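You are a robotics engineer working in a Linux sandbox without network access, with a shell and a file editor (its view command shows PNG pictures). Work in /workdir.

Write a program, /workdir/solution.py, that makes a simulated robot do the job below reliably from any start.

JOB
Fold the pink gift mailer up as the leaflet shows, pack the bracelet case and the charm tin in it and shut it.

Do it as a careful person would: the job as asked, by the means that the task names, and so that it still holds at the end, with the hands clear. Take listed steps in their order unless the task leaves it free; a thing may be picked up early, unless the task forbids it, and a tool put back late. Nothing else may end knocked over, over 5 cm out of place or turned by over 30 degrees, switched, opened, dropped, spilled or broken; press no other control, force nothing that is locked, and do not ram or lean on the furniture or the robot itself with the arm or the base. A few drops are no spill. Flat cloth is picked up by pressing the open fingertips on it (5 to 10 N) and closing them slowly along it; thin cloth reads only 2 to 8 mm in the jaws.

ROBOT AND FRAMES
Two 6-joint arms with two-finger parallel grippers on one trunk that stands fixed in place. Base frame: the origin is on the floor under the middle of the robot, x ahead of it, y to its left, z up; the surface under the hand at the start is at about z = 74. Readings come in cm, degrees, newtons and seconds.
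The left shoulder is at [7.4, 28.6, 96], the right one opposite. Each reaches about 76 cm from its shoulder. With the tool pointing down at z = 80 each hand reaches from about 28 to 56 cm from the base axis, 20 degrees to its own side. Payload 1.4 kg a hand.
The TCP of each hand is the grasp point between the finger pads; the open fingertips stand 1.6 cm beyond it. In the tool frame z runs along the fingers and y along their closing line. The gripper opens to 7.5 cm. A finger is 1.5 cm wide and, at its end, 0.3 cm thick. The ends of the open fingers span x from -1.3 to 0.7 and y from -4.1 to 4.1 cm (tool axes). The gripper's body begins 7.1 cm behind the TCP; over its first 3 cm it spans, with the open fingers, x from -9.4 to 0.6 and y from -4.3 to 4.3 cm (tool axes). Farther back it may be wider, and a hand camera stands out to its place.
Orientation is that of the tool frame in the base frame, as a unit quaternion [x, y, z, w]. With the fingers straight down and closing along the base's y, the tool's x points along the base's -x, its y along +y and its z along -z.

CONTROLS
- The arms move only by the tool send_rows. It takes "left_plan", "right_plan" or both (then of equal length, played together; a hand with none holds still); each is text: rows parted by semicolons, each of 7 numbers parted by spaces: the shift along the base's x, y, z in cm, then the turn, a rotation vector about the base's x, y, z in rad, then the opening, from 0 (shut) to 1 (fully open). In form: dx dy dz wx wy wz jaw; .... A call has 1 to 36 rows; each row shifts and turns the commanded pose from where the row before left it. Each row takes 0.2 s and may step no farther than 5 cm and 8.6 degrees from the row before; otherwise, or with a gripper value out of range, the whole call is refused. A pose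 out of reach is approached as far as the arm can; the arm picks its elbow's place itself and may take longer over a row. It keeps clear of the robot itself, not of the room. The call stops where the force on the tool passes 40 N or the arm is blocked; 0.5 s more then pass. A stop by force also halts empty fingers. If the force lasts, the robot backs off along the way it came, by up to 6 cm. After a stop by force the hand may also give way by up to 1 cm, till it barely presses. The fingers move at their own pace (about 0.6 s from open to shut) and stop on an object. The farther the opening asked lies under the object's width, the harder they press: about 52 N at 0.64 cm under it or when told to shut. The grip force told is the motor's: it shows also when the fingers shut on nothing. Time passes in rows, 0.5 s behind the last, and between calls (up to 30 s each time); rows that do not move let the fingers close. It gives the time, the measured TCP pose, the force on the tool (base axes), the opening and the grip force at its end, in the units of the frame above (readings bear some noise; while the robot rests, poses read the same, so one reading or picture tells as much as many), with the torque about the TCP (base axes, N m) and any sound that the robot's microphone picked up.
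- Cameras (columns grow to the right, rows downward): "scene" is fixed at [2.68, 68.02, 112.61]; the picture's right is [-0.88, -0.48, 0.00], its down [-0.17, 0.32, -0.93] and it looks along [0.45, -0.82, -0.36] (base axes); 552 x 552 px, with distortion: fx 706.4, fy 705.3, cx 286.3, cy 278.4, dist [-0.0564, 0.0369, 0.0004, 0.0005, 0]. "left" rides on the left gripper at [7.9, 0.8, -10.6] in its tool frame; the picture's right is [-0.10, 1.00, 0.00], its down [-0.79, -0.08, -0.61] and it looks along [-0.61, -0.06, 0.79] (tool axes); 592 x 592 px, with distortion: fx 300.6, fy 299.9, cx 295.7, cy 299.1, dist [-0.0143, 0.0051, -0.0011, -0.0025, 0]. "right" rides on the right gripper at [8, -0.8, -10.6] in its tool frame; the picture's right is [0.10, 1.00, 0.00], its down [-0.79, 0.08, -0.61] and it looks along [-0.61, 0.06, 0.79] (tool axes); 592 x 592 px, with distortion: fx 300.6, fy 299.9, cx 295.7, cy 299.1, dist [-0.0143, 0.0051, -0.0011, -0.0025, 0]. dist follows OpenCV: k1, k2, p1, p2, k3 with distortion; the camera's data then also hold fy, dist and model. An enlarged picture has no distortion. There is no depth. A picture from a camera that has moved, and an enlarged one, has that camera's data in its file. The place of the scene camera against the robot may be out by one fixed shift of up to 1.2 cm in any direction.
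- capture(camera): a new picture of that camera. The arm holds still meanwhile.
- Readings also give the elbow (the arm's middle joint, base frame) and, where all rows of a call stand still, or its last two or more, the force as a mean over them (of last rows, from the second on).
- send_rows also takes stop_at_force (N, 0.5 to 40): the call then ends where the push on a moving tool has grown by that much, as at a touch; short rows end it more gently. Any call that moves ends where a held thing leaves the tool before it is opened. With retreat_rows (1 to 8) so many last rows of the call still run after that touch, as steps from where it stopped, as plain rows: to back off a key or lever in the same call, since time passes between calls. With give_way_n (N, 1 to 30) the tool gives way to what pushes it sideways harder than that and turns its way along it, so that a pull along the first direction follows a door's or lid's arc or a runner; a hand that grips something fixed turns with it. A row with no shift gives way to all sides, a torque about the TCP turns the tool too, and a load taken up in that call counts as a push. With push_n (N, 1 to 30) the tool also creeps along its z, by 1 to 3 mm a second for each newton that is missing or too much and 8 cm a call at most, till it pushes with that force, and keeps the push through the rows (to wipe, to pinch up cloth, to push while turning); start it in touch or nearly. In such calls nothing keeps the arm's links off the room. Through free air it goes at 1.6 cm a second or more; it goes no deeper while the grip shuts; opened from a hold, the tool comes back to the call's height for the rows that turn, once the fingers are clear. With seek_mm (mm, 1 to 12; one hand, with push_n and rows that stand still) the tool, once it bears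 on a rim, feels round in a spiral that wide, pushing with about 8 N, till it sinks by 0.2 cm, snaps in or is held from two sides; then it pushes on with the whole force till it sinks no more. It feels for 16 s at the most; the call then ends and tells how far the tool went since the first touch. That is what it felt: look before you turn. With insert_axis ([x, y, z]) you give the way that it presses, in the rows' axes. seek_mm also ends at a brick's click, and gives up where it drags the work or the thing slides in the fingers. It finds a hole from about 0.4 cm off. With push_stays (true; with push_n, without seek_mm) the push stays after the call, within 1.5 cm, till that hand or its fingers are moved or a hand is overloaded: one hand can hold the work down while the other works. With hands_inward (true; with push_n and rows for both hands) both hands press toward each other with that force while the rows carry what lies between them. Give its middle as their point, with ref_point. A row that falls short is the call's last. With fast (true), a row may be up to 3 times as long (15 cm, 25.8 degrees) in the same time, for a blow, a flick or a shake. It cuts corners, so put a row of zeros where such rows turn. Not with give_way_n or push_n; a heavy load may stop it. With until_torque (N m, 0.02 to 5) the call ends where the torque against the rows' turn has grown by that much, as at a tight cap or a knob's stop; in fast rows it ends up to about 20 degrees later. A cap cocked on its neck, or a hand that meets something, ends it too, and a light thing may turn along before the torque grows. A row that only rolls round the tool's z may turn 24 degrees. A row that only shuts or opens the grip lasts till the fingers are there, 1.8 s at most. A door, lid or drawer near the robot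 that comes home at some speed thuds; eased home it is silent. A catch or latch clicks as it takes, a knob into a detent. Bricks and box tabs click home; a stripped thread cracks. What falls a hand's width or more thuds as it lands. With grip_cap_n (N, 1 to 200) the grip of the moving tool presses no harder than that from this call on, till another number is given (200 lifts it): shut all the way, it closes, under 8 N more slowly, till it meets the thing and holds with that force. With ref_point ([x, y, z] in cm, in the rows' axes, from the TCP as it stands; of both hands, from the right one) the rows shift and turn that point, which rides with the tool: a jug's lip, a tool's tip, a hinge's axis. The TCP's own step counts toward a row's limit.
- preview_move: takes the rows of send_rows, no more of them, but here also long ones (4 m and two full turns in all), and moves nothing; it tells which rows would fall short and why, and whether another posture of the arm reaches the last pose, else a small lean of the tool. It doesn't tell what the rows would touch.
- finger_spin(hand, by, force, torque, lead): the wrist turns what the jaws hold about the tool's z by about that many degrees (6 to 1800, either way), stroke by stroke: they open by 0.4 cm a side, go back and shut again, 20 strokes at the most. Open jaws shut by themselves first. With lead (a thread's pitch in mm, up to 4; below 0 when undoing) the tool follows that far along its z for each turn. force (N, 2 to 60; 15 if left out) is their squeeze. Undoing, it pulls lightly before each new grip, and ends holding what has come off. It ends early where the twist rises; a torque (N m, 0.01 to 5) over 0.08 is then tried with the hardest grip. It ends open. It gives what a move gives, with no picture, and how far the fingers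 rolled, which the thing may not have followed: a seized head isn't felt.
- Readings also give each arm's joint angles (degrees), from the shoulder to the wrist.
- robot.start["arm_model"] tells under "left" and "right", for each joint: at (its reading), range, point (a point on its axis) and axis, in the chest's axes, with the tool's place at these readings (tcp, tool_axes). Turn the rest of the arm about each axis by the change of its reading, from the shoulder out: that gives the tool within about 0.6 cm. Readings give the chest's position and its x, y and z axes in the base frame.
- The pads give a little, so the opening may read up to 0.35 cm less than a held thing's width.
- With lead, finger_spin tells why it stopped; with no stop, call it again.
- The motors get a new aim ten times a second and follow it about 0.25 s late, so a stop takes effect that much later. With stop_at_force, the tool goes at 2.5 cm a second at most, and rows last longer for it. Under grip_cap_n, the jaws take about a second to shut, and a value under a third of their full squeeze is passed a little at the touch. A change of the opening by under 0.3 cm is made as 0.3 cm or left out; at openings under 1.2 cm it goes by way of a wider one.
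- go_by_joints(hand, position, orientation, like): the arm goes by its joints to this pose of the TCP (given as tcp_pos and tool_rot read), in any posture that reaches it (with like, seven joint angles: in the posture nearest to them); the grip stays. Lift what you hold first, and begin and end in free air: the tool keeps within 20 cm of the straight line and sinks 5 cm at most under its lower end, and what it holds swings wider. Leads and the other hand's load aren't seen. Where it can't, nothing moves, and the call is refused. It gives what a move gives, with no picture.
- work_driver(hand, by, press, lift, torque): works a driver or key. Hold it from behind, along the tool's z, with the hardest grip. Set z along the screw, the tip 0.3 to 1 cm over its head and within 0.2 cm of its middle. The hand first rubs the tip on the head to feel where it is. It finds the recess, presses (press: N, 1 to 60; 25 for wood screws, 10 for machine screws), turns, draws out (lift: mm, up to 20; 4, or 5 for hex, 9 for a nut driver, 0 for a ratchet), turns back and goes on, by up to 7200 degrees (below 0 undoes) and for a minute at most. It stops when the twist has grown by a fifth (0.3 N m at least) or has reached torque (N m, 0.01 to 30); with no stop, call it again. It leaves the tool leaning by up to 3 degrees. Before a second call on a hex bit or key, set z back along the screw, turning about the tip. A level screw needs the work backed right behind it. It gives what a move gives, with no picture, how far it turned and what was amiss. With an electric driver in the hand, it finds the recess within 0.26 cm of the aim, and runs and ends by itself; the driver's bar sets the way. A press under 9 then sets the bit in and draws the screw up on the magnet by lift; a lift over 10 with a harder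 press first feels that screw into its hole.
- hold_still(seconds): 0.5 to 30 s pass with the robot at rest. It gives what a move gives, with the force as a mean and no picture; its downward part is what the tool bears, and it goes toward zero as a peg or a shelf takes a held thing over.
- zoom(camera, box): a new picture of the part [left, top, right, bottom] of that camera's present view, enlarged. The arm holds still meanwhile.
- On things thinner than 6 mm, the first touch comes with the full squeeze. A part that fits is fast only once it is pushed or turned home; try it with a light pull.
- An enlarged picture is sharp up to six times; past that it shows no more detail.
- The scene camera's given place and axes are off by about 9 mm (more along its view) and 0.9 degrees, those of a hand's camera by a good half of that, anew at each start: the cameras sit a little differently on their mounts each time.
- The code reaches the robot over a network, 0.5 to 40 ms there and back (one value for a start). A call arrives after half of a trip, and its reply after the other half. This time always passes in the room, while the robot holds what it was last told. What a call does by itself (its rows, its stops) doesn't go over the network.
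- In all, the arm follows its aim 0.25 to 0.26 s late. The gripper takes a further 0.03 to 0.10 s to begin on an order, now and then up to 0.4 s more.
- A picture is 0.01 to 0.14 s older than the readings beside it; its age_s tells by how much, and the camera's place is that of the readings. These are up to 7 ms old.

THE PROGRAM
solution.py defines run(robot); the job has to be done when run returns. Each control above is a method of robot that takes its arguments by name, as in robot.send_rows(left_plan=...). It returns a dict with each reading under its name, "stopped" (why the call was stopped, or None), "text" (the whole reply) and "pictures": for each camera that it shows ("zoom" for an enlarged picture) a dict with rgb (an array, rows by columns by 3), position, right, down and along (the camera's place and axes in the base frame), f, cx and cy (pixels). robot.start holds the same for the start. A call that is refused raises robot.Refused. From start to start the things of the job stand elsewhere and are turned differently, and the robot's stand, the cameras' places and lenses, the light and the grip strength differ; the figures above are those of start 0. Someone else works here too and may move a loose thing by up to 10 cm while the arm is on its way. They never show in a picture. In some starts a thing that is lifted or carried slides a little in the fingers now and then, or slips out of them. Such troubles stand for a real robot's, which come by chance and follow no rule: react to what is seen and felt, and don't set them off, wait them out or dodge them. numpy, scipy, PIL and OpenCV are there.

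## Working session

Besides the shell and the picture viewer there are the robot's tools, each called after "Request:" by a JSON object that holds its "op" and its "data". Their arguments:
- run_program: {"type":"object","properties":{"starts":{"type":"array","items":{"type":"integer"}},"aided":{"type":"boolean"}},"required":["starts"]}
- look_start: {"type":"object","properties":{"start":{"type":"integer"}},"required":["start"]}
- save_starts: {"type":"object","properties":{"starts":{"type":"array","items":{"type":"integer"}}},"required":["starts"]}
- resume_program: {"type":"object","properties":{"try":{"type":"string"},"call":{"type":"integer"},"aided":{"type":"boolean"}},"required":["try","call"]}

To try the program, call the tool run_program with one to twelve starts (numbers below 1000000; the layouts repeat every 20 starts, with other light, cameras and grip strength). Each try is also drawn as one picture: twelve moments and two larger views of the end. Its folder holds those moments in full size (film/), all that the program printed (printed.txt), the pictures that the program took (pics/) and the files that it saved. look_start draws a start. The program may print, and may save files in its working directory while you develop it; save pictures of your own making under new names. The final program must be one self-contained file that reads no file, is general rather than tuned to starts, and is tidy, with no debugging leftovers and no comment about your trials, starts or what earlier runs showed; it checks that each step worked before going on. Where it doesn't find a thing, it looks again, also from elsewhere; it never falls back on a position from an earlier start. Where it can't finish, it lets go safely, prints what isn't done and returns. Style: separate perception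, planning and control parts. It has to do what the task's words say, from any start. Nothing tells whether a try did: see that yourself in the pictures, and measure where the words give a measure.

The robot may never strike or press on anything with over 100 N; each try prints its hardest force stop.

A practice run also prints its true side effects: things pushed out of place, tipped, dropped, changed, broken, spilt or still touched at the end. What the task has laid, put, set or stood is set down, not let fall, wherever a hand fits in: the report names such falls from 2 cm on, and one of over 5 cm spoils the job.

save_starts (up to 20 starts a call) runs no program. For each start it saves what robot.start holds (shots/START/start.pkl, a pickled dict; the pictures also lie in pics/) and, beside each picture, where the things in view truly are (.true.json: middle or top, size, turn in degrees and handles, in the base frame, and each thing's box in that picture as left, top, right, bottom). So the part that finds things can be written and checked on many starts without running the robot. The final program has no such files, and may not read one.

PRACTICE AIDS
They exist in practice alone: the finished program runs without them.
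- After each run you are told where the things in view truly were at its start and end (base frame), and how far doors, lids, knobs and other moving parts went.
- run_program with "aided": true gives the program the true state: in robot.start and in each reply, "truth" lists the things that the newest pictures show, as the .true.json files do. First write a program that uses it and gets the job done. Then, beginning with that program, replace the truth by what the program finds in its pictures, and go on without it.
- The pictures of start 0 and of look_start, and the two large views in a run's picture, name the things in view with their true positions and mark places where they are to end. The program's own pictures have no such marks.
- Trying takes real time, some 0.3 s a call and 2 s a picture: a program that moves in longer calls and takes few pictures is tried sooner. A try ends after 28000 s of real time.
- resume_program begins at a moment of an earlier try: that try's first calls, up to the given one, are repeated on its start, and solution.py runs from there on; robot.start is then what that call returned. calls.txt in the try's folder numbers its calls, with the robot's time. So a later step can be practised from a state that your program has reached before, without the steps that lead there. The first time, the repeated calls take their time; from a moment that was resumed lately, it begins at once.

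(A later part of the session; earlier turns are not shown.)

```bash
cd /workdir && ls src && wc -l src/*.py && cat src/a_head.py && sed -n 1,200p src/b_geometry.py
```

```text
a_head.py
b_geometry.py
c_perception.py
d_control.py
e_planning.py
f_packing.py
g_job.py
    24 src/a_head.py
   203 src/b_geometry.py
   613 src/c_perception.py
   290 src/d_control.py
   585 src/e_planning.py
   246 src/f_packing.py
   251 src/g_job.py
  2212 total
"""Fold a roll-end gift mailer with two arms, pack two things in it and shut it.

Parts: geometry (mailer and arm models), perception (one estimate of the arms'
errors and the mailer's state, fed by pictures), control (moves in true
coordinates) and planning (the folding steps).  Units: cm and degrees.
"""
import re
from collections import Counter
from contextlib import contextmanager, suppress
from functools import cached_property

import cv2
import numpy as np
from scipy.ndimage import grey_dilation, grey_opening, map_coordinates
from scipy.spatial.transform import Rotation

HANDS = ("left", "right")
TABLE = 74.0
EX, EY, EZ = np.eye(3)


class Trouble(Exception):
    """A step cannot be carried out or did not work."""


# =============================================================================
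# Geometry
# =============================================================================

def vec(*values):
    return np.array(values, float)


def unit(v):
    return v / (np.linalg.norm(v, axis=-1, keepdims=True) + 1e-12)


def turn(axis, degrees):
    """Rotation matrix about a unit axis."""
    return cv2.Rodrigues(np.asarray(axis, float) * np.radians(degrees))[0]


def turn_vector(rotation):
    """Rotation vector of a matrix, in radians."""
    return Rotation.from_matrix(rotation).as_rotvec()


def sin(degrees):
    return np.sin(np.radians(degrees))


def cos(degrees):
    return np.cos(np.radians(degrees))


def wrap(degrees, period=360.0):
    return (degrees + period / 2) % period - period / 2


def frame(rotation=None, position=(0, 0, 0)):
    out = np.eye(4)
    if rotation is not None:
        out[:3, :3] = rotation
    out[:3, 3] = position
    return out


def small_frame(shift, degrees, about=np.zeros(3)):
    """A shift and a turn (rotation vector in degrees) about a point."""
    rotation = turn(degrees, 1.0)
    return frame(rotation, about + shift - rotation @ about)


def invert(pose):
    return frame(pose[:3, :3].T, -pose[:3, :3].T @ pose[:3, 3])


def carry(pose, points):
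    return np.asarray(points, float) @ pose[:3, :3].T + pose[:3, 3]


def square_up(matrix):
    u, _, vt = np.linalg.svd(matrix)
    return u @ vt


# ---- The mailer --------------------------------------------------------------
# Mailer axes: origin in the middle of the floor panel's thickness, x toward the
# far side wall, y toward the front wall, z up.  Outlines are those of the flat blank.

CARD = 0.3
SIDE_X, END_Y, WALL, EAR_Y = 8.65, 7.65, 5.72, 7.33
ROLL_Y, INNER_Y, INNER_END = 13.35, 14.02, 19.49
LID_Y, FLAP_Y, FLAP_END, WING_X = -13.37, -27.67, -32.45, 8.2


def both_halves(half):
    return half + [(-x, y) for x, y in reversed(half)]


class Panel:
    def __init__(self, parent, pivot, axis, outline, holes=()):
        self.parent = parent
        self.pivot = vec(*pivot, 0)
        self.axis = np.asarray(axis, float)
        points = np.array(outline, np.float32)
        self.outline = points if cv2.contourArea(points, True) > 0 else points[::-1].copy()
        self.holes = [np.array(h, np.float32) for h in holes]


def make_panels():
    slot = [(3.05, 6.73), (3.05, 7.16), (6.65, 7.16), (6.65, 6.73)]
    panels = {
        "floor": Panel(None, (0, 0), EX, both_halves([(SIDE_X, -END_Y), (SIDE_X, END_Y)]),
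                       [slot, [(-x, y) for x, y in reversed(slot)]]),
        "front": Panel("floor", (0, END_Y), EX, both_halves([(8.75, END_Y), (8.75, ROLL_Y)])),
        "roll": Panel("front", (0, ROLL_Y), EX, both_halves([(8.45, ROLL_Y), (8.45, INNER_Y)])),
        "inner": Panel("roll", (0, INNER_Y), EX, both_halves(
            [(8.45, INNER_Y), (8.2, INNER_END), (6.55, INNER_END), (6.45, 19.79),
             (3.15, 19.79), (3.05, INNER_END)])),
        "back": Panel("floor", (0, -END_Y), -EX, both_halves([(SIDE_X, LID_Y), (SIDE_X, -END_Y)])),
        "lid": Panel("back", (0, LID_Y), -EX, both_halves([(WING_X, FLAP_Y), (WING_X, LID_Y)])),
        "flap": Panel("lid", (0, FLAP_Y), -EX, both_halves([(6.57, FLAP_END), (7.68, FLAP_Y)])),
    }
    ear = [(8.97, EAR_Y), (14.2, EAR_Y), (14.2, 11.3), (13.1, 13.25), (8.97, 13.25)]
    wing = [(WING_X, -26.93), (13.1, -24.97), (13.1, -19.25), (12.2, -17.45), (11.2, -15.95),
            (10.2, -14.8), (9.2, -14.12), (WING_X, -13.9)]
    for name, s in (("far", 1), ("near", -1)):
        side = [(SIDE_X, -EAR_Y), (14.38, -EAR_Y), (14.38, EAR_Y), (SIDE_X, EAR_Y)]
        panels[name + " side"] = Panel("floor", (s * SIDE_X, 0), -s * EY, [(s * x, y) for x, y in side])
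        for end, e in (("front", 1), ("back", -1)):
            panels[f"{name} {end} ear"] = Panel(name + " side", (0, e * EAR_Y), e * EX,
                                                [(s * x, e * y) for x, y in ear])
        panels[name + " wing"] = Panel("lid", (s * WING_X, 0), -s * EY, [(s * x, y) for x, y in wing])
    return panels


PANELS = make_panels()
HINGES = [name for name in PANELS if name != "floor"]
SIDES = {1: "far", -1: "near"}
EARS = [name for name in HINGES if name.endswith("ear")]
TRAY = {"front": 90, "roll": 86, "inner": 94, "far side": 89, "near side": 89, "far front ear": 90, "near front ear": 90}
COVER = {"back": 90, "lid": 90, "flap": 90, "far wing": 90, "near wing": 90}


def hinge_chain(name):
    """The hinges between the floor and a panel."""
    return [] if name == "floor" else hinge_chain(PANELS[name].parent) + [name]


def panel_frames(floor, angles):
    """For each panel, the pose that takes flat-blank points to their folded place."""
    frames = {"floor": floor}
    for name in HINGES:
        panel = PANELS[name]
        frames[name] = frames[panel.parent] @ small_frame(0.0, panel.axis * angles[name], panel.pivot)
    return frames


# ---- The arms ----------------------------------------------------------------

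JOINTS = [0, 1, 3, 4, 5, 6]
FINGERS_DOWN = np.diag([-1.0, 1.0, -1.0])
TIP = vec(0.15, 0, 1.6)
GRIPPER = np.array([(x, y, z) for x, z in ((-9.4, -7.1), (0.6, -7.1)) for y in (-4.3, 4.3)] + [(9, 0, -11.5)])
GIRTHS = vec(0.6, 0.6, 0.6, 0.6, 3.0, 0.4, 0.4, 5.0, 5.5, 5.0)      # about those points, the fingertips, forearm and wrist
LEAST_ELBOW = 26.0  # on a straighter arm the joints' friction reads as a great force
LEVER = 15.0        # the length, in cm, that counts as much as a turn of one radian


def pose_error(goal, pose):
    return np.r_[goal[:3, 3] - pose[:3, 3], LEVER * turn_vector(goal[:3, :3] @ pose[:3, :3].T)]


class Arm:
    """Kinematics of one arm as its motors read it."""

    def __init__(self, model, chest):
        self.rest = np.array(model["at"], float)[JOINTS]
        self.limits = np.array(model["range"], float)[JOINTS]
        self.limits[2, 0] = max(self.limits[2, 0], LEAST_ELBOW)
        self.points = np.array(model["point"], float)[JOINTS] + chest
        self.axes = unit(np.array(model["axis"], float)[JOINTS])
        self.tool = frame(square_up(np.array(model["tool_axes"]).T), np.array(model["tcp"]) + chest)

    def chain(self, joints):
        """The tool's pose, and a point on and the direction of each joint's axis."""
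        pose, points, axes = np.eye(4), [], []
        for point, axis, change in zip(self.points, self.axes, joints - self.rest):
            points.append(carry(pose, point))
            axes.append(pose[:3, :3] @ axis)
            pose = pose @ small_frame(0.0, axis * change, point)
        return pose @ self.tool, np.array(points), np.array(axes)

    def allowed(self, joints):
        return np.clip(joints, self.limits[:, 0] + 1.5, self.limits[:, 1] - 1.5)

    def solve(self, goal, seed, offsets=0.0):
        """The joint angles that bring the tool to a pose, or as near to it as their ranges allow."""
        joints = self.allowed(seed)
        for _ in range(40):
            pose, points, axes = self.chain(joints + offsets)
            miss = pose_error(goal, pose)
            if np.linalg.norm(miss) < 0.01:
                break
            jacobian = np.vstack([np.cross(axes, pose[:3, 3] - points).T, LEVER * axes.T])
            for _ in range(3):
                step = np.degrees(jacobian.T @ np.linalg.solve(jacobian @ jacobian.T + 0.5 * np.eye(6), miss))
                stuck = (self.allowed(joints + step) == joints) & jacobian.any(0)
                if not stuck.any():
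                    break
                jacobian[:, stuck] = 0
            joints, before = self.allowed(joints + step * min(1.0, 25 / (np.abs(step).max() + 1e-9))), joints
            if np.abs(joints - before).max() < 0.002:
                break
        return joints

    def gravity(self, joints):
        """Rough torque of the links' weight on each joint, N m."""
        pose, points, axes = self.chain(joints)
        centres = [(points[1] + points[2]) / 2, (points[2] + points[3]) / 2, points[4],
                   0.7 * points[5] + 0.3 * pose[:3, 3]]
        torque = np.zeros(6)
        for centre, mass, last in zip(centres, (1.5, 1.0, 0.7, 0.9), (2, 3, 4, 6)):
```

```bash
cd /workdir && mkdir -p dev/src_ctx15 && cp src/*.py dev/src_ctx15/ && sed -n 200,210p src/b_geometry.py && sed -n 1,330p src/c_perception.py
```

```text
        for centre, mass, last in zip(centres, (1.5, 1.0, 0.7, 0.9), (2, 3, 4, 6)):
            torque[:last] += (np.cross(centre - points[:last], -0.0981 * mass * EZ) * axes[:last]).sum(1)
        return torque


# =============================================================================
# Perception
# =============================================================================

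class Picture:
    """A hand camera's picture with its lens and the arm's readings."""

    def __init__(self, data, hand, joints, tool, opening):
        self.rgb = data["rgb"]
        self.hand, self.joints, self.tool, self.opening = hand, joints, tool, opening
        self.focal = vec(data["f"], data.get("fy", data["f"]))
        self.centre = vec(data["cx"], data["cy"])
        self.dist = np.array(data.get("dist", np.zeros(5)), float)
        self.pose = frame(square_up(np.array([data["right"], data["down"], data["along"]]).T),
                          data["position"])
        self.size = vec(self.rgb.shape[1], self.rgb.shape[0])

    def project(self, pose, points):
        local = carry(invert(pose), points)
        flat = local[..., :2] / np.maximum(local[..., 2:], 0.5)
        x, y = np.clip(flat[..., 0], -2, 2), np.clip(flat[..., 1], -2, 2)
        k1, k2, p1, p2, k3 = self.dist
        r = x * x + y * y
        gain = 1 + r * (k1 + r * (k2 + r * k3))
        bent = np.stack([x * gain + 2 * p1 * x * y + p2 * (r + 2 * x * x),
                         y * gain + p1 * (r + 2 * y * y) + 2 * p2 * x * y], -1)
        return np.where(local[..., 2:] > 0.5, bent * self.focal + self.centre, -1e4)

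    def on_plane(self, pose, pixels, height):
        """Where the rays through pixels meet a level plane."""
        lens = np.array([[self.focal[0], 0, self.centre[0]], [0, self.focal[1], self.centre[1]], [0, 0, 1]])
        flat = cv2.undistortPoints(np.array(pixels, float).reshape(-1, 1, 2), lens, self.dist)[:, 0]
        rays = np.c_[flat, np.ones(len(flat))] @ pose[:3, :3].T
        return pose[:3, 3] + rays * ((height - pose[2, 3]) / np.minimum(rays[:, 2:], -1e-3))

    def inside(self, pixels, border=0):
        return ((pixels >= border) & (pixels <= self.size - 1 - border)).all(-1)

    @cached_property
    def contrast(self):
        return Contrast(self)

    def gripper_mask(self):
        """True where the hand's own fingers and body may hide the view."""
        mask, mount = np.zeros(self.rgb.shape[:2], np.uint8), invert(self.tool) @ self.pose
        for s in (1, -1):
            hull = self.project(mount, FINGER_HULL * (1, s, 1) + (0, s * self.opening / 2, 0))
            cv2.fillConvexPoly(mask, cv2.convexHull(hull.astype(np.int32)), 1)
        mask[int(0.7 * len(mask)):] = 1
        return cv2.dilate(mask, np.ones((15, 15))) > 0

    def top_view(self, pose, image, grid, fill=0.0):
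        """An image of this picture's size, read off at a grid of places."""
        pixels = self.project(pose, grid).astype(np.float32)
        return cv2.remap(image.astype(np.float32), pixels[..., 0], pixels[..., 1], cv2.INTER_LINEAR,
                         borderValue=(fill,) * 4)


def sample(image, pixels):
    return map_coordinates(image, [pixels[..., 1], pixels[..., 0]], order=1, mode="nearest")


def level_grid(centre, half, cell, height):
    """Places on a level rectangle; rows go along x and columns along y."""
    steps = [middle + cell * np.arange(-count, count + 1) for middle, count in zip(centre, np.round(half * np.ones(2) / cell))]
    x, y = np.meshgrid(*steps, indexing="ij")
    return np.dstack([x, y, np.full(x.shape, height)])


def channels(rgb, blur=1.0):
    return cv2.split(cv2.GaussianBlur(rgb.astype(np.float32), (0, 0), blur))


def card_or_wood(rgb):
    """1 where a picture shows pink, -1 where it shows wood colours, 0 elsewhere."""
    r, g, b = channels(rgb)
    pink = (r - g > 0.08 * r + 8) & (b - g > -0.03 * r)
    wood = (r - b > 0.15 * r + 8) & (g - b > 0.07 * r + 2)
    return pink.astype(np.float32) - wood


FINGER_HULL = np.array([(0.75, -0.1, 1.7), (-0.5, -0.1, 1.7), (0.75, 0.4, 1.7), (-0.5, 0.4, 1.7),
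                        (0.8, 3.4, -7.1), (0.8, -0.1, -7.1), (-9.4, 3.4, -7.1), (-9.4, -0.1, -7.1)])
FINGER_MARK = vec(0.6, 0.1, 1.37)


def find_fingertip(picture, near):
    """The pixel of the dark fingertip that reaches up to about this pixel."""
    scale = picture.focal[0] / 300
    corner = np.maximum(near - scale * vec(36, 32), 0).astype(int)
    end = (near + scale * vec(36, 48)).astype(int)
    grey = picture.rgb[corner[1]:end[1], corner[0]:end[0]].max(2).astype(np.float32)
    grey = cv2.GaussianBlur(grey, (0, 0), 0.4 * scale)
    dark, light = np.percentile(grey[-int(10 * scale):], 15), np.percentile(grey[:int(14 * scale)], 30)
    count, labels, stats, _ = cv2.connectedComponentsWithStats((grey < (dark + light) / 2).astype(np.uint8))
    rooted = [i for i in range(1, count) if stats[i, 1] + stats[i, 3] == len(grey) and stats[i, 1] > 0]
    if not rooted or light - dark < 35:
        return None
    rows, columns = np.nonzero(labels == max(rooted, key=lambda i: stats[i, 4]))
    top = rows < rows.min() + 5 * scale
    if np.ptp(columns[top]) > 14 * scale:
        return None
    return corner + vec(columns[top].mean(), rows[top].mean())


# ---- How the mailer looks ------------------------------------------------------

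NAMES = list(PANELS)
MAP_CELL, MAP_CORNER = 0.05, vec(-19, -37)


def draw_panel_map():
    """The flat blank as a raster of panel numbers, -1 beside it."""
    raster = np.zeros((1240, 760), np.uint8)
    for number, panel in enumerate(PANELS.values()):
        rings = [np.round((ring - MAP_CORNER) / MAP_CELL).astype(np.int32) for ring in [panel.outline] + panel.holes]
        cv2.fillPoly(raster, rings, number + 1)
    return raster.astype(int) - 1


PANEL_MAP = draw_panel_map()


def panel_at(points):
    cells = np.clip(np.round((points[..., :2] - MAP_CORNER) / MAP_CELL), 0, vec(*PANEL_MAP.shape[::-1]) - 1).astype(int)
    return PANEL_MAP[cells[..., 1], cells[..., 0]]


def surface_points(frames, spacing):
    """Points all over the panels."""
    spots = level_grid((0, -6), 30, spacing, 0.0).reshape(-1, 3)
    number = panel_at(spots)
    return np.vstack([carry(frames[name], spots[number == k]) for k, name in enumerate(NAMES)])


def edge_samples(spacing=0.4):
    """Points along each panel's outline: panel, neighbouring panel, place and outward normal."""
    found = []
    for number, panel in enumerate(PANELS.values()):
        for ring in [panel.outline] + panel.holes:
            for a, b in zip(ring, np.roll(ring, -1, 0)):
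                along = unit(vec(*(b - a), 0))
                for s in np.arange(0.3, np.linalg.norm(b - a) - 0.25, spacing):
                    found.append((number, vec(*a, 0) + along * s, np.cross(along, EZ)))
    numbers, points, normals = map(np.array, zip(*found))
    return numbers, panel_at(points + 0.08 * normals), points, normals


EDGE_PANEL, EDGE_NEIGHBOUR, EDGE_POINT, EDGE_NORMAL = edge_samples()
RIDES_ON = {hinge: np.array([hinge in hinge_chain(name) for name in NAMES]) for hinge in HINGES}


def first_hit(frames, eye, points):
    """How far beyond each point the ray from the eye first meets card (below zero: before it)."""
    rays, nearest = unit(points - eye), np.full(len(points), np.inf)
    for number, name in enumerate(NAMES):
        start, local = carry(invert(frames[name]), eye), rays @ frames[name][:3, :3]
        for face in (CARD / 2, -CARD / 2):
            way = (face - start[2]) / np.where(np.abs(local[:, 2]) < 1e-6, 1e-6, local[:, 2])
            met = (way > 0) & (panel_at(start + way[:, None] * local) == number)
            nearest[met] = np.minimum(nearest, way)[met]
    return nearest - np.linalg.norm(points - eye, axis=1)


class Outline:
    """The edges of the mailer that a camera sees: against the table (open) or against more card."""

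    def __init__(self, picture, camera, frames, wanted=None):
        chosen = np.ones(len(EDGE_PANEL), bool) if wanted is None else wanted[EDGE_PANEL]
        poses = np.array([frames[name] for name in NAMES])
        panel, neighbour = EDGE_PANEL[chosen], EDGE_NEIGHBOUR[chosen]
        rotation, eye = poses[panel, :3, :3], camera[:3, 3]
        points = np.einsum("nij,nj->ni", rotation, EDGE_POINT[chosen]) + poses[panel, :3, 3]
        out, face = np.einsum("nij,nj->ni", rotation, EDGE_NORMAL[chosen]), rotation[:, :, 2]
        across = unit(np.cross(np.cross(face, out), points - eye))
        across *= np.sign((across * out).sum(1))[:, None]
        points = points + CARD / 2 * face * np.sign((across * face).sum(1))[:, None]
        behind = first_hit(frames, eye, points + 0.25 * across)
        folded = (face * poses[neighbour, :3, 2]).sum(1) < 0.8
        pixels = picture.project(camera, points)
        keep = (((neighbour < 0) | folded) & (behind > np.where(neighbour < 0, -0.1, 0.8))
                & (first_hit(frames, eye, points - 0.05 * across) > -0.7)
                & (points[:, 2] > TABLE - 0.1) & picture.inside(pixels, 4))
        along = unit(picture.project(camera, points + 0.05 * np.cross(face, out)) - pixels)
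        normals = along[:, ::-1] * (1, -1)
        normals *= np.sign(((picture.project(camera, points + 0.05 * across) - pixels) * normals).sum(1))[:, None]
        self.panel, self.points, self.open = panel[keep], points[keep], np.isinf(behind[keep])
        self.pixels, self.normals = pixels[keep], normals[keep]


class Contrast:
    """Measures how strongly a picture changes across edges."""

    def __init__(self, picture):
        r, g, b = channels(picture.rgb, 0.7)
        self.pink, self.shade = r + b - 2 * g, 100 * np.log(r + 2 * g + b + 60)
        self.pink_in_any_light = 600 * np.clip(self.pink / (r + g + b + 30), 0, 0.18)
        self.colour = card_or_wood(picture.rgb)
        foreign = cv2.morphologyEx((self.colour == 0).astype(np.uint8), cv2.MORPH_OPEN, np.ones((6, 6)))
        self.hidden = (picture.gripper_mask() | (cv2.dilate(foreign, np.ones((7, 7))) > 0)).astype(np.float32)

    def across(self, outline, reach):
        """For each edge point: offsets along its normal, and the contrast at each."""
        steps = np.arange(-reach - 0.5, reach + 0.6, 0.5)
        places = outline.pixels[:, None] + steps[None, :, None] * outline.normals[:, None]
        pink, shade = sample(self.pink_in_any_light if reach > 4 else self.pink, places), sample(self.shade, places)
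        contrast = np.where(outline.open[:, None], pink[:, :-2] - pink[:, 2:], 2.5 * np.abs(shade[:, :-2] - shade[:, 2:]))
        return steps[1:-1], contrast * (sample(self.hidden, places[:, 1:-1]) < 0.5)

    def nearest(self, outline, reach):
        """For each edge point: the offset of the strongest edge within reach, and whether there is one."""
        steps, contrast = self.across(outline, reach)
        best = np.clip(contrast.argmax(1), 1, len(steps) - 2)
        a, b, c = (contrast[np.arange(len(best)), best + k] for k in (-1, 0, 1))
        offset = steps[best] + 0.5 * np.clip(0.5 * (a - c) / (a - 2 * b + c - 1e-6), -1, 1)
        return offset, (b > 12) & (b >= np.maximum(a, c)) & (np.minimum(a, c) > 0)


def search_mailer(views, angles, centre, reach, yaws, cell=0.5):
    """The place and yaw at which the mailer best covers the pink in (picture, camera) views."""
    spots = level_grid((0, -6), 30, 1.5, 0.0).reshape(-1, 3)
    card = surface_points(panel_frames(np.eye(4), angles), 1.5)
    distance = np.linalg.norm(spots[:, None, :2] - card[None, :, :2], axis=2).min(1)
    points = np.vstack([card, spots[(distance > 1.4) & (distance < 4)]])
    signs = np.where(np.arange(len(points)) < len(card), 1, -1)
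    levels, size, margin = np.round(points[:, 2] / 1.5) * 1.5, 2 * round(reach / cell) + 1, 42
    colours = [card_or_wood(picture.rgb) * ~picture.gripper_mask() for picture, _ in views]
    maps = {level: sum(picture.top_view(camera, colour, level_grid(centre, reach + margin, cell, TABLE + level))
                       for (picture, camera), colour in zip(views, colours)) for level in set(levels)}
    best = (-np.inf,)
    for yaw in yaws:
        cells = np.round((points @ turn(EZ, yaw).T + margin) / cell).astype(int)
        score = sum(sign * maps[level][i:i + size, k:k + size] for sign, level, (i, k, _) in zip(signs, levels, cells))
        i, k = np.unravel_index(score.argmax(), score.shape)
        best = max(best, (score[i, k], centre[0] + cell * (i - size // 2), centre[1] + cell * (k - size // 2), yaw))
    return best[1:]


# ---- The table and the loose things ----------------------------------------------

class Room:
    """How far the table is free: from its near edge to the stands behind."""

    CELL = 0.25
    STAND_HEIGHT = 26.5
    STAND_SLANT = (0, 18, STAND_HEIGHT), (0, 4.3, 3)

    def __init__(self, views, card, things):
        """Takes views of the table, points on the blank, and the place and radius of each loose thing."""
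        self.grid = level_grid((48, 0), (44, 68), self.CELL, TABLE)
        self.x, self.y = self.grid[:, 0, 0], self.grid[0, :, 1]
        self.middle = card[:, 0].mean()
        covered = np.zeros(self.grid.shape[:2], np.uint8)
        for (x, y), radius in [(point[:2], 1.2) for point in card] + [(place, radius + 2.5) for place, radius in things]:
            cv2.circle(covered, (int((y - self.y[0]) / self.CELL), int((x - self.x[0]) / self.CELL)), int(radius / self.CELL), 1, -1)
        self.free = covered > 0
        shown = [picture.top_view(camera, ~picture.gripper_mask(), self.grid) > 0.99 for picture, camera in views]
        self.seen = np.any(shown, 0)
        self.see_table(views)
        self.edge = self.find_edge(views, shown)

    def see_table(self, views):
        """Notes where views show bare table; a stand begins where none shows for a long way on, and to the sides of that."""
        for picture, camera in views:
            r, _, b = channels(picture.rgb)
            wood, warmth = (card_or_wood(picture.rgb) < 0) & ~picture.gripper_mask(), np.log((r + 10) / (b + 10))
            if wood.any():
                wood &= (warmth > 0.6 * np.median(warmth[wood])) & (r > 0.6 * np.median(r[wood]))
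                bare = picture.top_view(camera, wood, self.grid) > 0.5
                self.free |= cv2.morphologyEx(bare.astype(np.uint8), cv2.MORPH_OPEN, np.ones((5, 5))) > 0
        free_on, seen_on = (cv2.blur(cells.astype(np.float32), (1, int(15 / self.CELL)), anchor=(0, 0), borderType=cv2.BORDER_CONSTANT)
                            for cells in (self.free, self.seen))
        begins = self.seen & (free_on < 0.01) & (seen_on > 0.3) & (self.x > self.middle)[:, None]
        begins &= grey_dilation(grey_opening(begins, (1, int(8 / self.CELL))), int(5 / self.CELL))
        runs = np.cumsum(np.c_[np.ones(len(self.x), int), self.free]).reshape(len(self.x), -1)[:, 1:]
        taken = np.isin(runs, runs[begins]) & ~self.free
        fronts = np.where(taken.any(0), self.x[taken.argmax(0)], self.x[-1])
        self.stands = grey_opening(fronts, int(9 / self.CELL))

    def find_edge(self, views, shown):
        """The farthest long straight line between the robot and the blank's middle."""
        lines, count = 0, np.sum(shown, 0) * (np.abs(self.y) < 44)
        for (picture, camera), clear in zip(views, shown):
            colours = np.log(picture.top_view(camera, picture.rgb, self.grid) + 20)
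            step = np.linalg.norm(np.roll(colours, 1, 0) - np.roll(colours, -2, 0), axis=2)
            lines = lines + np.minimum(step, 0.4) * clear * (count > 0) / np.maximum(count, 1)
        rows, columns = np.arange(len(self.x))[:, None], np.arange(len(self.y))
        strength = np.zeros(len(self.x))
        for slope in np.arange(-0.15, 0.151, 0.005):
            along = np.clip(rows + np.round(slope * self.y / self.CELL).astype(int), 0, len(self.x) - 1)
            strength = np.maximum(strength, np.sqrt(lines[along, columns]).sum(1) / np.maximum((count[along, columns] > 0).sum(1), 150))
        strength[(self.x > self.middle - 8) | (self.x < 10)] = 0
        return self.x[strength > 0.85 * strength.max()].max()

    def overlap(self, points, radii=0.0):
        """How far balls about some points reach into the room that a stand may take up, whichever way it faces."""
        x, y, z = (points - TABLE * EZ).T[..., None]
        ahead = self.stands[::4] + np.interp(z, *self.STAND_SLANT) - x
        over, aside = z - self.STAND_HEIGHT, np.maximum(np.abs(y - self.y[::4]) - 2 * self.CELL, 0)
        outside = np.sqrt(np.maximum(ahead, 0) ** 2 + np.maximum(over, 0) ** 2 + aside ** 2)
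        return (radii - np.where(outside > 0, outside, np.maximum(ahead, over)).min(1)).max()


class Thing:
    """A flat thing to be packed, and the hand that takes it."""

    def __init__(self, name, hand, outline, height):
        self.name, self.hand, self.outline, self.height = name, hand, np.array(outline), height
        self.radius, self.width = np.linalg.norm(self.outline, axis=1).max(), np.ptp(self.outline[:, 1])

    def corners(self, place, yaw):
        return self.outline @ turn(EZ, yaw)[:2, :2].T + place

    def find(self, picture, camera):
        """The best sighting in a picture: how well it fits (0 to 1), its place and its yaw."""
        near = [found for found in self.sightings(picture, camera) if np.linalg.norm(found[1]) < 90]
        return max(near, key=lambda found: found[0], default=(0.0, None, 0.0))


def clusters(mask, gap, least):
    """The pixels of a mask, in groups that lie more than a gap apart."""
    labels = cv2.connectedComponents(cv2.dilate(mask.astype(np.uint8), np.ones((gap, gap))))[1][mask]
    pixels = np.argwhere(mask)[:, ::-1]
    return [pixels[labels == label] for label in np.flatnonzero(np.bincount(labels) >= least)]


class Case(Thing):
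    """A dark red box that is known by the line of gold writing on its lid."""
```

```bash
cd /workdir && sed -n 330,620p src/c_perception.py
```

```text
    WRITING = 5.7
    RIM = np.array([(x, s * 2.7, 0, 0, s, 0) for x in np.arange(-3.5, 3.6, 0.5) for s in (1, -1)]
                   + [(s * 4.2, y, 0, s, 0, 0) for y in np.arange(-2, 2.1, 0.5) for s in (1, -1)])

    def sightings(self, picture, camera):
        r, g, b = channels(picture.rgb, 0.8)
        red, hidden = (r - g) / (r + 10) * (b - g > -0.06 * r), picture.gripper_mask().astype(np.float32)
        marks = cv2.morphologyEx(np.log(g + 20), cv2.MORPH_TOPHAT, np.ones((17, 17))) * (cv2.blur(red, (13, 13)) > 0.13)
        for pixels in [c for level in (0.2, 0.35, 0.55) for gap in (3, 7) for c in clusters(marks > level, gap, 25)]:
            writing = picture.on_plane(camera, pixels, TABLE + self.height)[:, :2].astype(np.float32)
            place, size, yaw = cv2.minAreaRect(writing)
            if abs(max(size) - self.WRITING) > 1.0 or min(size) > 1.7:
                continue
            yaw = wrap(yaw + 90 * (size[1] > size[0]), 180)
            top = frame(turn(EZ, yaw), (*place, TABLE + self.height))
            inner, outer = (picture.project(camera, carry(top, self.RIM[:, :3] + out * self.RIM[:, 3:])) for out in (-0.6, 0.7))
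            stands_out = (sample(red, outer) < 0.1) | (np.abs(np.log((sample(b, outer) + 10) / (sample(b, inner) + 10))) > 0.12)
            shown = picture.inside(outer) & (sample(hidden, outer) < 0.5)
            good = (sample(red, inner) > 0.2) * (0.4 + 0.6 * stands_out)
            if sample(b - g, pixels).mean() < np.median(sample(b - g, inner)):
                yield np.where(shown, good, 0.6).mean() - 0.05 * abs(max(size) - self.WRITING), vec(*place), yaw


class Tin(Thing):
    """A round tin that is known by its green lid."""

    LID = (0.9, 1.7)

    def shadow(self, place, eye):
        """The lid's outline as seen from an eye, on the plane through its middle."""
        middle, flat = TABLE + np.mean(self.LID), self.corners(place, 0)
        rings = [eye[:2] + (flat - eye[:2]) * (eye[2] - middle) / (eye[2] - TABLE - z) for z in self.LID]
        return cv2.convexHull(np.vstack(rings).astype(np.float32))

    def sightings(self, picture, camera):
        r, g, _ = channels(picture.rgb, 0.8)
        ground = ((card_or_wood(picture.rgb) != 0) | picture.gripper_mask()).astype(np.float32)
        for level in (0.0, 0.06, 0.15, 0.3):
            green = cv2.morphologyEx((g - r > level * (g + 10)).astype(np.uint8), cv2.MORPH_CLOSE, np.ones((3, 3)))
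            green = cv2.morphologyEx(green, cv2.MORPH_OPEN, np.ones((5, 5)))
            for contour in [c[:, 0] for c in cv2.findContours(green, cv2.RETR_EXTERNAL, cv2.CHAIN_APPROX_NONE)[0] if len(c) >= 50]:
                blob = picture.on_plane(camera, contour, TABLE + np.mean(self.LID))[:, :2].astype(np.float32)
                hull = cv2.convexHull(blob)
                place, size, _ = cv2.minAreaRect(hull)
                if not 1.4 * self.radius < max(size) < 3 * self.radius:
                    continue
                shadow = self.shadow(place, camera[:3, 3])
                shared = cv2.intersectConvexConvex(hull, shadow)[0] * cv2.contourArea(blob) / cv2.contourArea(hull)
                alone = sample(ground, 1.45 * contour - 0.45 * contour.mean(0)).mean()
                yield shared / (cv2.contourArea(hull) + cv2.contourArea(shadow) - shared) * min(alone / 0.7, 1), vec(*place), 0.0


CASE = Case("bracelet case", "right", [(4.2, 2.7), (-4.2, 2.7), (-4.2, -2.7), (4.2, -2.7)], 1.8)
TIN = Tin("charm tin", "left", [(2.5 * cos(a), 2.5 * sin(a)) for a in range(0, 360, 15)], 1.7)
THINGS = (CASE, TIN)


# ---- The belief ----------------------------------------------------------------

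WIDE_TO_FINE = (40, 40, 30, 20, 12, 8, 5, 4, 3, 3)      # how far edges are sought, pixels


class Estimate:
    """Gaussian belief over the arms' errors, the mailer's pose and its hinge angles."""

    ARM_SPREAD = np.r_[[0.5, 0.7, 1.0, 2.5, 2.5, 2.5],      # joint offsets
                       [0.0, 0.04, 0.06, 0.35, 0.35, 0.3],   # sag per N m
                       [0.9, 0.9, 0.5, 0.6, 0.6, 0.5],       # place of the shoulder
                       [0.45, 0.45, 0.45, 0.4, 0.4, 0.4]]    # place of the camera
    ARM_MEAN = np.r_[np.zeros(6), [0.0, 0.04, 0.03, 0.6, 0.8, 0.3], np.zeros(12)]
    ARM = {"left": slice(0, 24), "right": slice(24, 48)}
    POSE, ANGLES, JITTER = slice(48, 51), slice(51, 65), slice(65, 71)

    def __init__(self, arms):
        self.arms = arms
        self.mean = np.r_[self.ARM_MEAN, self.ARM_MEAN, [40, 0, 0], np.zeros(14 + 6)]
        spread = np.r_[self.ARM_SPREAD, self.ARM_SPREAD, [5, 5, 10], np.full(14, 0.1), np.ones(6)]
        self.cov = np.diag(spread ** 2 + 1e-8)

    # ---- what the belief says

    @property
    def floor(self):
        x, y, yaw = self.mean[self.POSE]
        return frame(turn(EZ, yaw), (x, y, TABLE + CARD / 2))

    @property
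    def angles(self):
        return dict(zip(HINGES, self.mean[self.ANGLES]))

    def frames(self):
        return panel_frames(self.floor, self.angles)

    def index(self, hinge):
        return self.ANGLES.start + HINGES.index(hinge)

    def spread(self, hinge):
        return np.sqrt(self.cov[self.index(hinge), self.index(hinge)])

    def sag(self, hand):
        """How far each link bends beyond its motor, degrees per N m."""
        return np.maximum(self.mean[self.ARM[hand]][6:12], 0)

    def arm_errors(self, hand, joints, errors=None):
        """The joints' offsets and the shoulder's displacement at these joint angles."""
        errors = self.mean[self.ARM[hand]] if errors is None else errors
        arm = self.arms[hand]
        return (errors[:6] + errors[6:12] * arm.gravity(joints),
                small_frame(errors[12:15], errors[15:18], arm.points[0]))

    def correction(self, hand, joints, errors=None):
        """Takes a pose that rides on the hand from where it is read to where it is."""
        offsets, shoulder = self.arm_errors(hand, joints, errors)
        arm = self.arms[hand]
        return shoulder @ arm.chain(joints + offsets)[0] @ invert(arm.chain(joints)[0])

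    def camera(self, picture, state=None):
        state = self.mean if state is None else state
        errors, jitter = state[self.ARM[picture.hand]], state[self.JITTER]
        return (self.correction(picture.hand, picture.joints, errors) @ picture.tool
                @ small_frame(jitter[:3], jitter[3:], vec(-4.3, 0, -12))
                @ self.mounted(picture, errors))

    @staticmethod
    def mounted(picture, errors):
        """The camera's pose in its tool's frame."""
        return invert(picture.tool) @ picture.pose @ small_frame(errors[18:21], errors[21:24])

    # ---- changing it

    def reset(self, index, value, spread):
        self.mean[index] = value
        self.cov[index, :] = self.cov[:, index] = 0
        self.cov[index, index] = spread ** 2

    def expect(self, hinge, angle, spread):
        self.reset(self.index(hinge), angle, spread)

    def loosen(self, shift, yaw):
        """The mailer may have slid by about this much."""
        self.cov[self.POSE, self.POSE] += np.diag(vec(shift, shift, yaw) ** 2)

    def slacken(self, hinge, spread):
        self.cov[self.index(hinge), self.index(hinge)] += spread ** 2

    def place(self, pose, shift, yaw):
        """The mailer lies about here."""
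        for index, value, spread in zip(np.r_[self.POSE], pose, (shift, shift, yaw)):
            self.reset(index, value, spread)

    def see_fingertips(self, picture):
        """Ties the camera's mount to the fingertips that it shows."""
        part = self.ARM[picture.hand]
        marks = np.array([FINGER_MARK * (1, s, 1) + (0, s * picture.opening / 2, 0) for s in (1, -1)])
        found = [find_fingertip(picture, p) for p in picture.project(self.mounted(picture, self.mean[part]), marks)]
        if any(f is None for f in found):
            return False

        def pixels(state):
            return picture.project(self.mounted(picture, state[part]), marks).ravel()

        state = self.mean.copy()
        for _ in range(4):
            slope = np.array([(pixels(state + 1e-3 * e) - pixels(state)) / 1e-3 for e in np.eye(len(state))]).T
            miss = np.ravel(found) - pixels(state) + slope @ (state - self.mean)
            variance = slope @ self.cov @ slope.T + np.eye(4) * (0.4 * picture.focal[0] / 300) ** 2
            gain = self.cov @ slope.T @ np.linalg.inv(variance)
            state = self.mean + gain @ miss
        if miss @ np.linalg.solve(variance, miss) > 25:
            return False
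        self.mean, self.cov = state, self.cov - gain @ slope @ self.cov
        return True

    def camera_slopes(self, picture):
        """How the camera shifts and turns (base axes, cm and rad) with each number of the state."""
        base = self.camera(picture)
        slopes = np.zeros((6, len(self.mean)))
        for i in np.r_[self.ARM[picture.hand], self.JITTER]:
            state = self.mean.copy()
            state[i] += 1e-3
            moved = self.camera(picture, state)
            slopes[:, i] = np.r_[moved[:3, 3] - base[:3, 3], turn_vector(moved[:3, :3] @ base[:3, :3].T)] / 1e-3
        return slopes

    def edge_slopes(self, picture, camera, camera_slopes, frames, outline):
        """How far each edge point moves along its picture normal with each number of the state."""
        points = outline.points
        pull = np.stack([((picture.project(camera, points + 1e-3 * e) - outline.pixels) * outline.normals).sum(1) / 1e-3
                         for e in np.eye(3)], 1)
        slopes = -np.c_[pull, np.cross(points - camera[:3, 3], pull)] @ camera_slopes
        slopes[:, self.POSE] = np.c_[pull[:, :2], np.radians(np.cross(points - frames["floor"][:3, 3], pull)[:, 2])]
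        for hinge in HINGES:
            pivot, axis = carry(frames[hinge], PANELS[hinge].pivot), frames[hinge][:3, :3] @ PANELS[hinge].axis
            slopes[:, self.index(hinge)] = RIDES_ON[hinge][outline.panel] * np.radians(np.cross(points - pivot, pull) @ axis)
        return slopes

    def fit_edges(self, picture, reaches, wanted=None):
        """Draws the belief onto the edges in a picture; returns how many fit, and how many should."""
        for i, spread in zip(np.r_[self.JITTER], [0.04] * 3 + [0.15] * 3):
            self.reset(i, 0.0, spread)
        prior, information = self.mean.copy(), np.linalg.inv(self.cov)
        camera_slopes = self.camera_slopes(picture)
        for reach in reaches:
            camera, frames = self.camera(picture), self.frames()
            outline = Outline(picture, camera, frames, wanted)
            offset, good = picture.contrast.nearest(outline, reach)
            good &= outline.open | (reach <= 4)
            slopes = self.edge_slopes(picture, camera, camera_slopes, frames, outline)
            start, scale = self.mean.copy(), np.where(outline.open, max(reach / 4, 0.7), 1.2)
            for _ in range(4):
                miss = offset - slopes @ (self.mean - start)
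                weight = 0.2 * good / (scale ** 2 + miss ** 2)
                self.cov = np.linalg.inv(information + slopes.T @ (slopes * weight[:, None]))
                self.mean = self.mean + self.cov @ (slopes.T @ (weight * miss) - information @ (self.mean - prior))
        clear = outline.open & (sample(picture.contrast.hidden, outline.pixels) < 0.5)
        return vec((clear & good & (np.abs(miss) < 1.5)).sum(), clear.sum())

    def views(self, pictures):
        state = self.mean.copy()
        state[self.JITTER] = 0
        return [(picture, self.camera(picture, state)) for picture in pictures]

    def fit_pose(self, pictures, wanted=None):
        """Finds the mailer by the wanted panels' edges, near where it was or else farther off."""
        mean, cov = self.mean.copy(), self.cov.copy()
        for afresh in (False, True) if cov[self.POSE, self.POSE].max() < 90 else (True,):
            if afresh:
                x, y, yaw = mean[self.POSE]
                self.place(search_mailer(self.views(pictures), self.angles, (x, y), 24, yaw + np.arange(-45, 46, 3)), 3, 4)
            fitting, visible = sum(self.fit_edges(picture, WIDE_TO_FINE, wanted) for picture in pictures)
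            if fitting > max((0.52 if afresh else 0.7) * visible, 30):
                return True
            self.mean, self.cov = mean.copy(), cov.copy()
        return False

    def sweep(self, views, hinge, low, high, wanted):
        """The angle of a hinge at which the wanted panels' edges show best."""
        def score(angle):
            frames, total = panel_frames(self.floor, {**self.angles, hinge: angle}), 0.0
            for picture, camera in views:
                outline = Outline(picture, camera, frames, wanted)
                clear = sample(picture.contrast.hidden, outline.pixels) < 0.5
                total += (clear * (np.minimum(picture.contrast.across(outline, 1)[1].max(1), 40) - 12)).sum()
            return total

        return max(np.arange(low, high + 1, 2.0), key=score)

    def track(self, pictures, changed):
        """Finds the mailer and its changed hinges, each within a range; says whether the pictures bear that out."""
        def riding(hinges):
            return np.any([np.zeros(len(NAMES), bool)] + [RIDES_ON[hinge] for hinge in hinges], 0)

        unknown = [hinge for hinge in HINGES if hinge in changed]
        before = self.mean.copy(), self.cov.copy()
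        found = self.fit_pose(pictures, ~riding(unknown))
        views = self.views(pictures)
        for k, hinge in enumerate(unknown):
            wanted = riding([hinge]) & ~riding(unknown[k + 1:])
            self.expect(hinge, self.sweep(views, hinge, *changed[hinge], wanted), 3)
        if found and unknown:
            for picture in pictures:
                self.fit_edges(picture, (4, 3, 3), riding(unknown))
        elif not found and not (unknown and self.fit_pose(pictures)):
            self.mean, self.cov = before
            return False
        return True

    def shows(self, pictures, angles):
        """Whether pictures show pink all over the mailer with some hinges at these angles, and none just around it."""
        before = self.mean.copy(), self.cov.copy()
        for hinge, angle in angles.items():
            self.expect(hinge, angle, 1)
        for picture in pictures:
            self.fit_edges(picture, WIDE_TO_FINE)
            pixels = picture.project(self.camera(picture), surface_points(self.frames(), 0.25))
            dots, shown = np.zeros(picture.rgb.shape[:2], np.uint8), ~picture.gripper_mask()
            dots[tuple(pixels[picture.inside(pixels)].round().astype(int).T[::-1])] = 1
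            inside, near, around = ((cv2.dilate(dots, np.ones((size, size))) > 0) & shown for size in (3, 15, 37))
            pink = picture.contrast.colour > 0
            if not inside.any() or pink[inside].mean() < 0.75 or pink[around & ~near].mean() > 0.04:
                self.mean, self.cov = before
                return False
        return True
```

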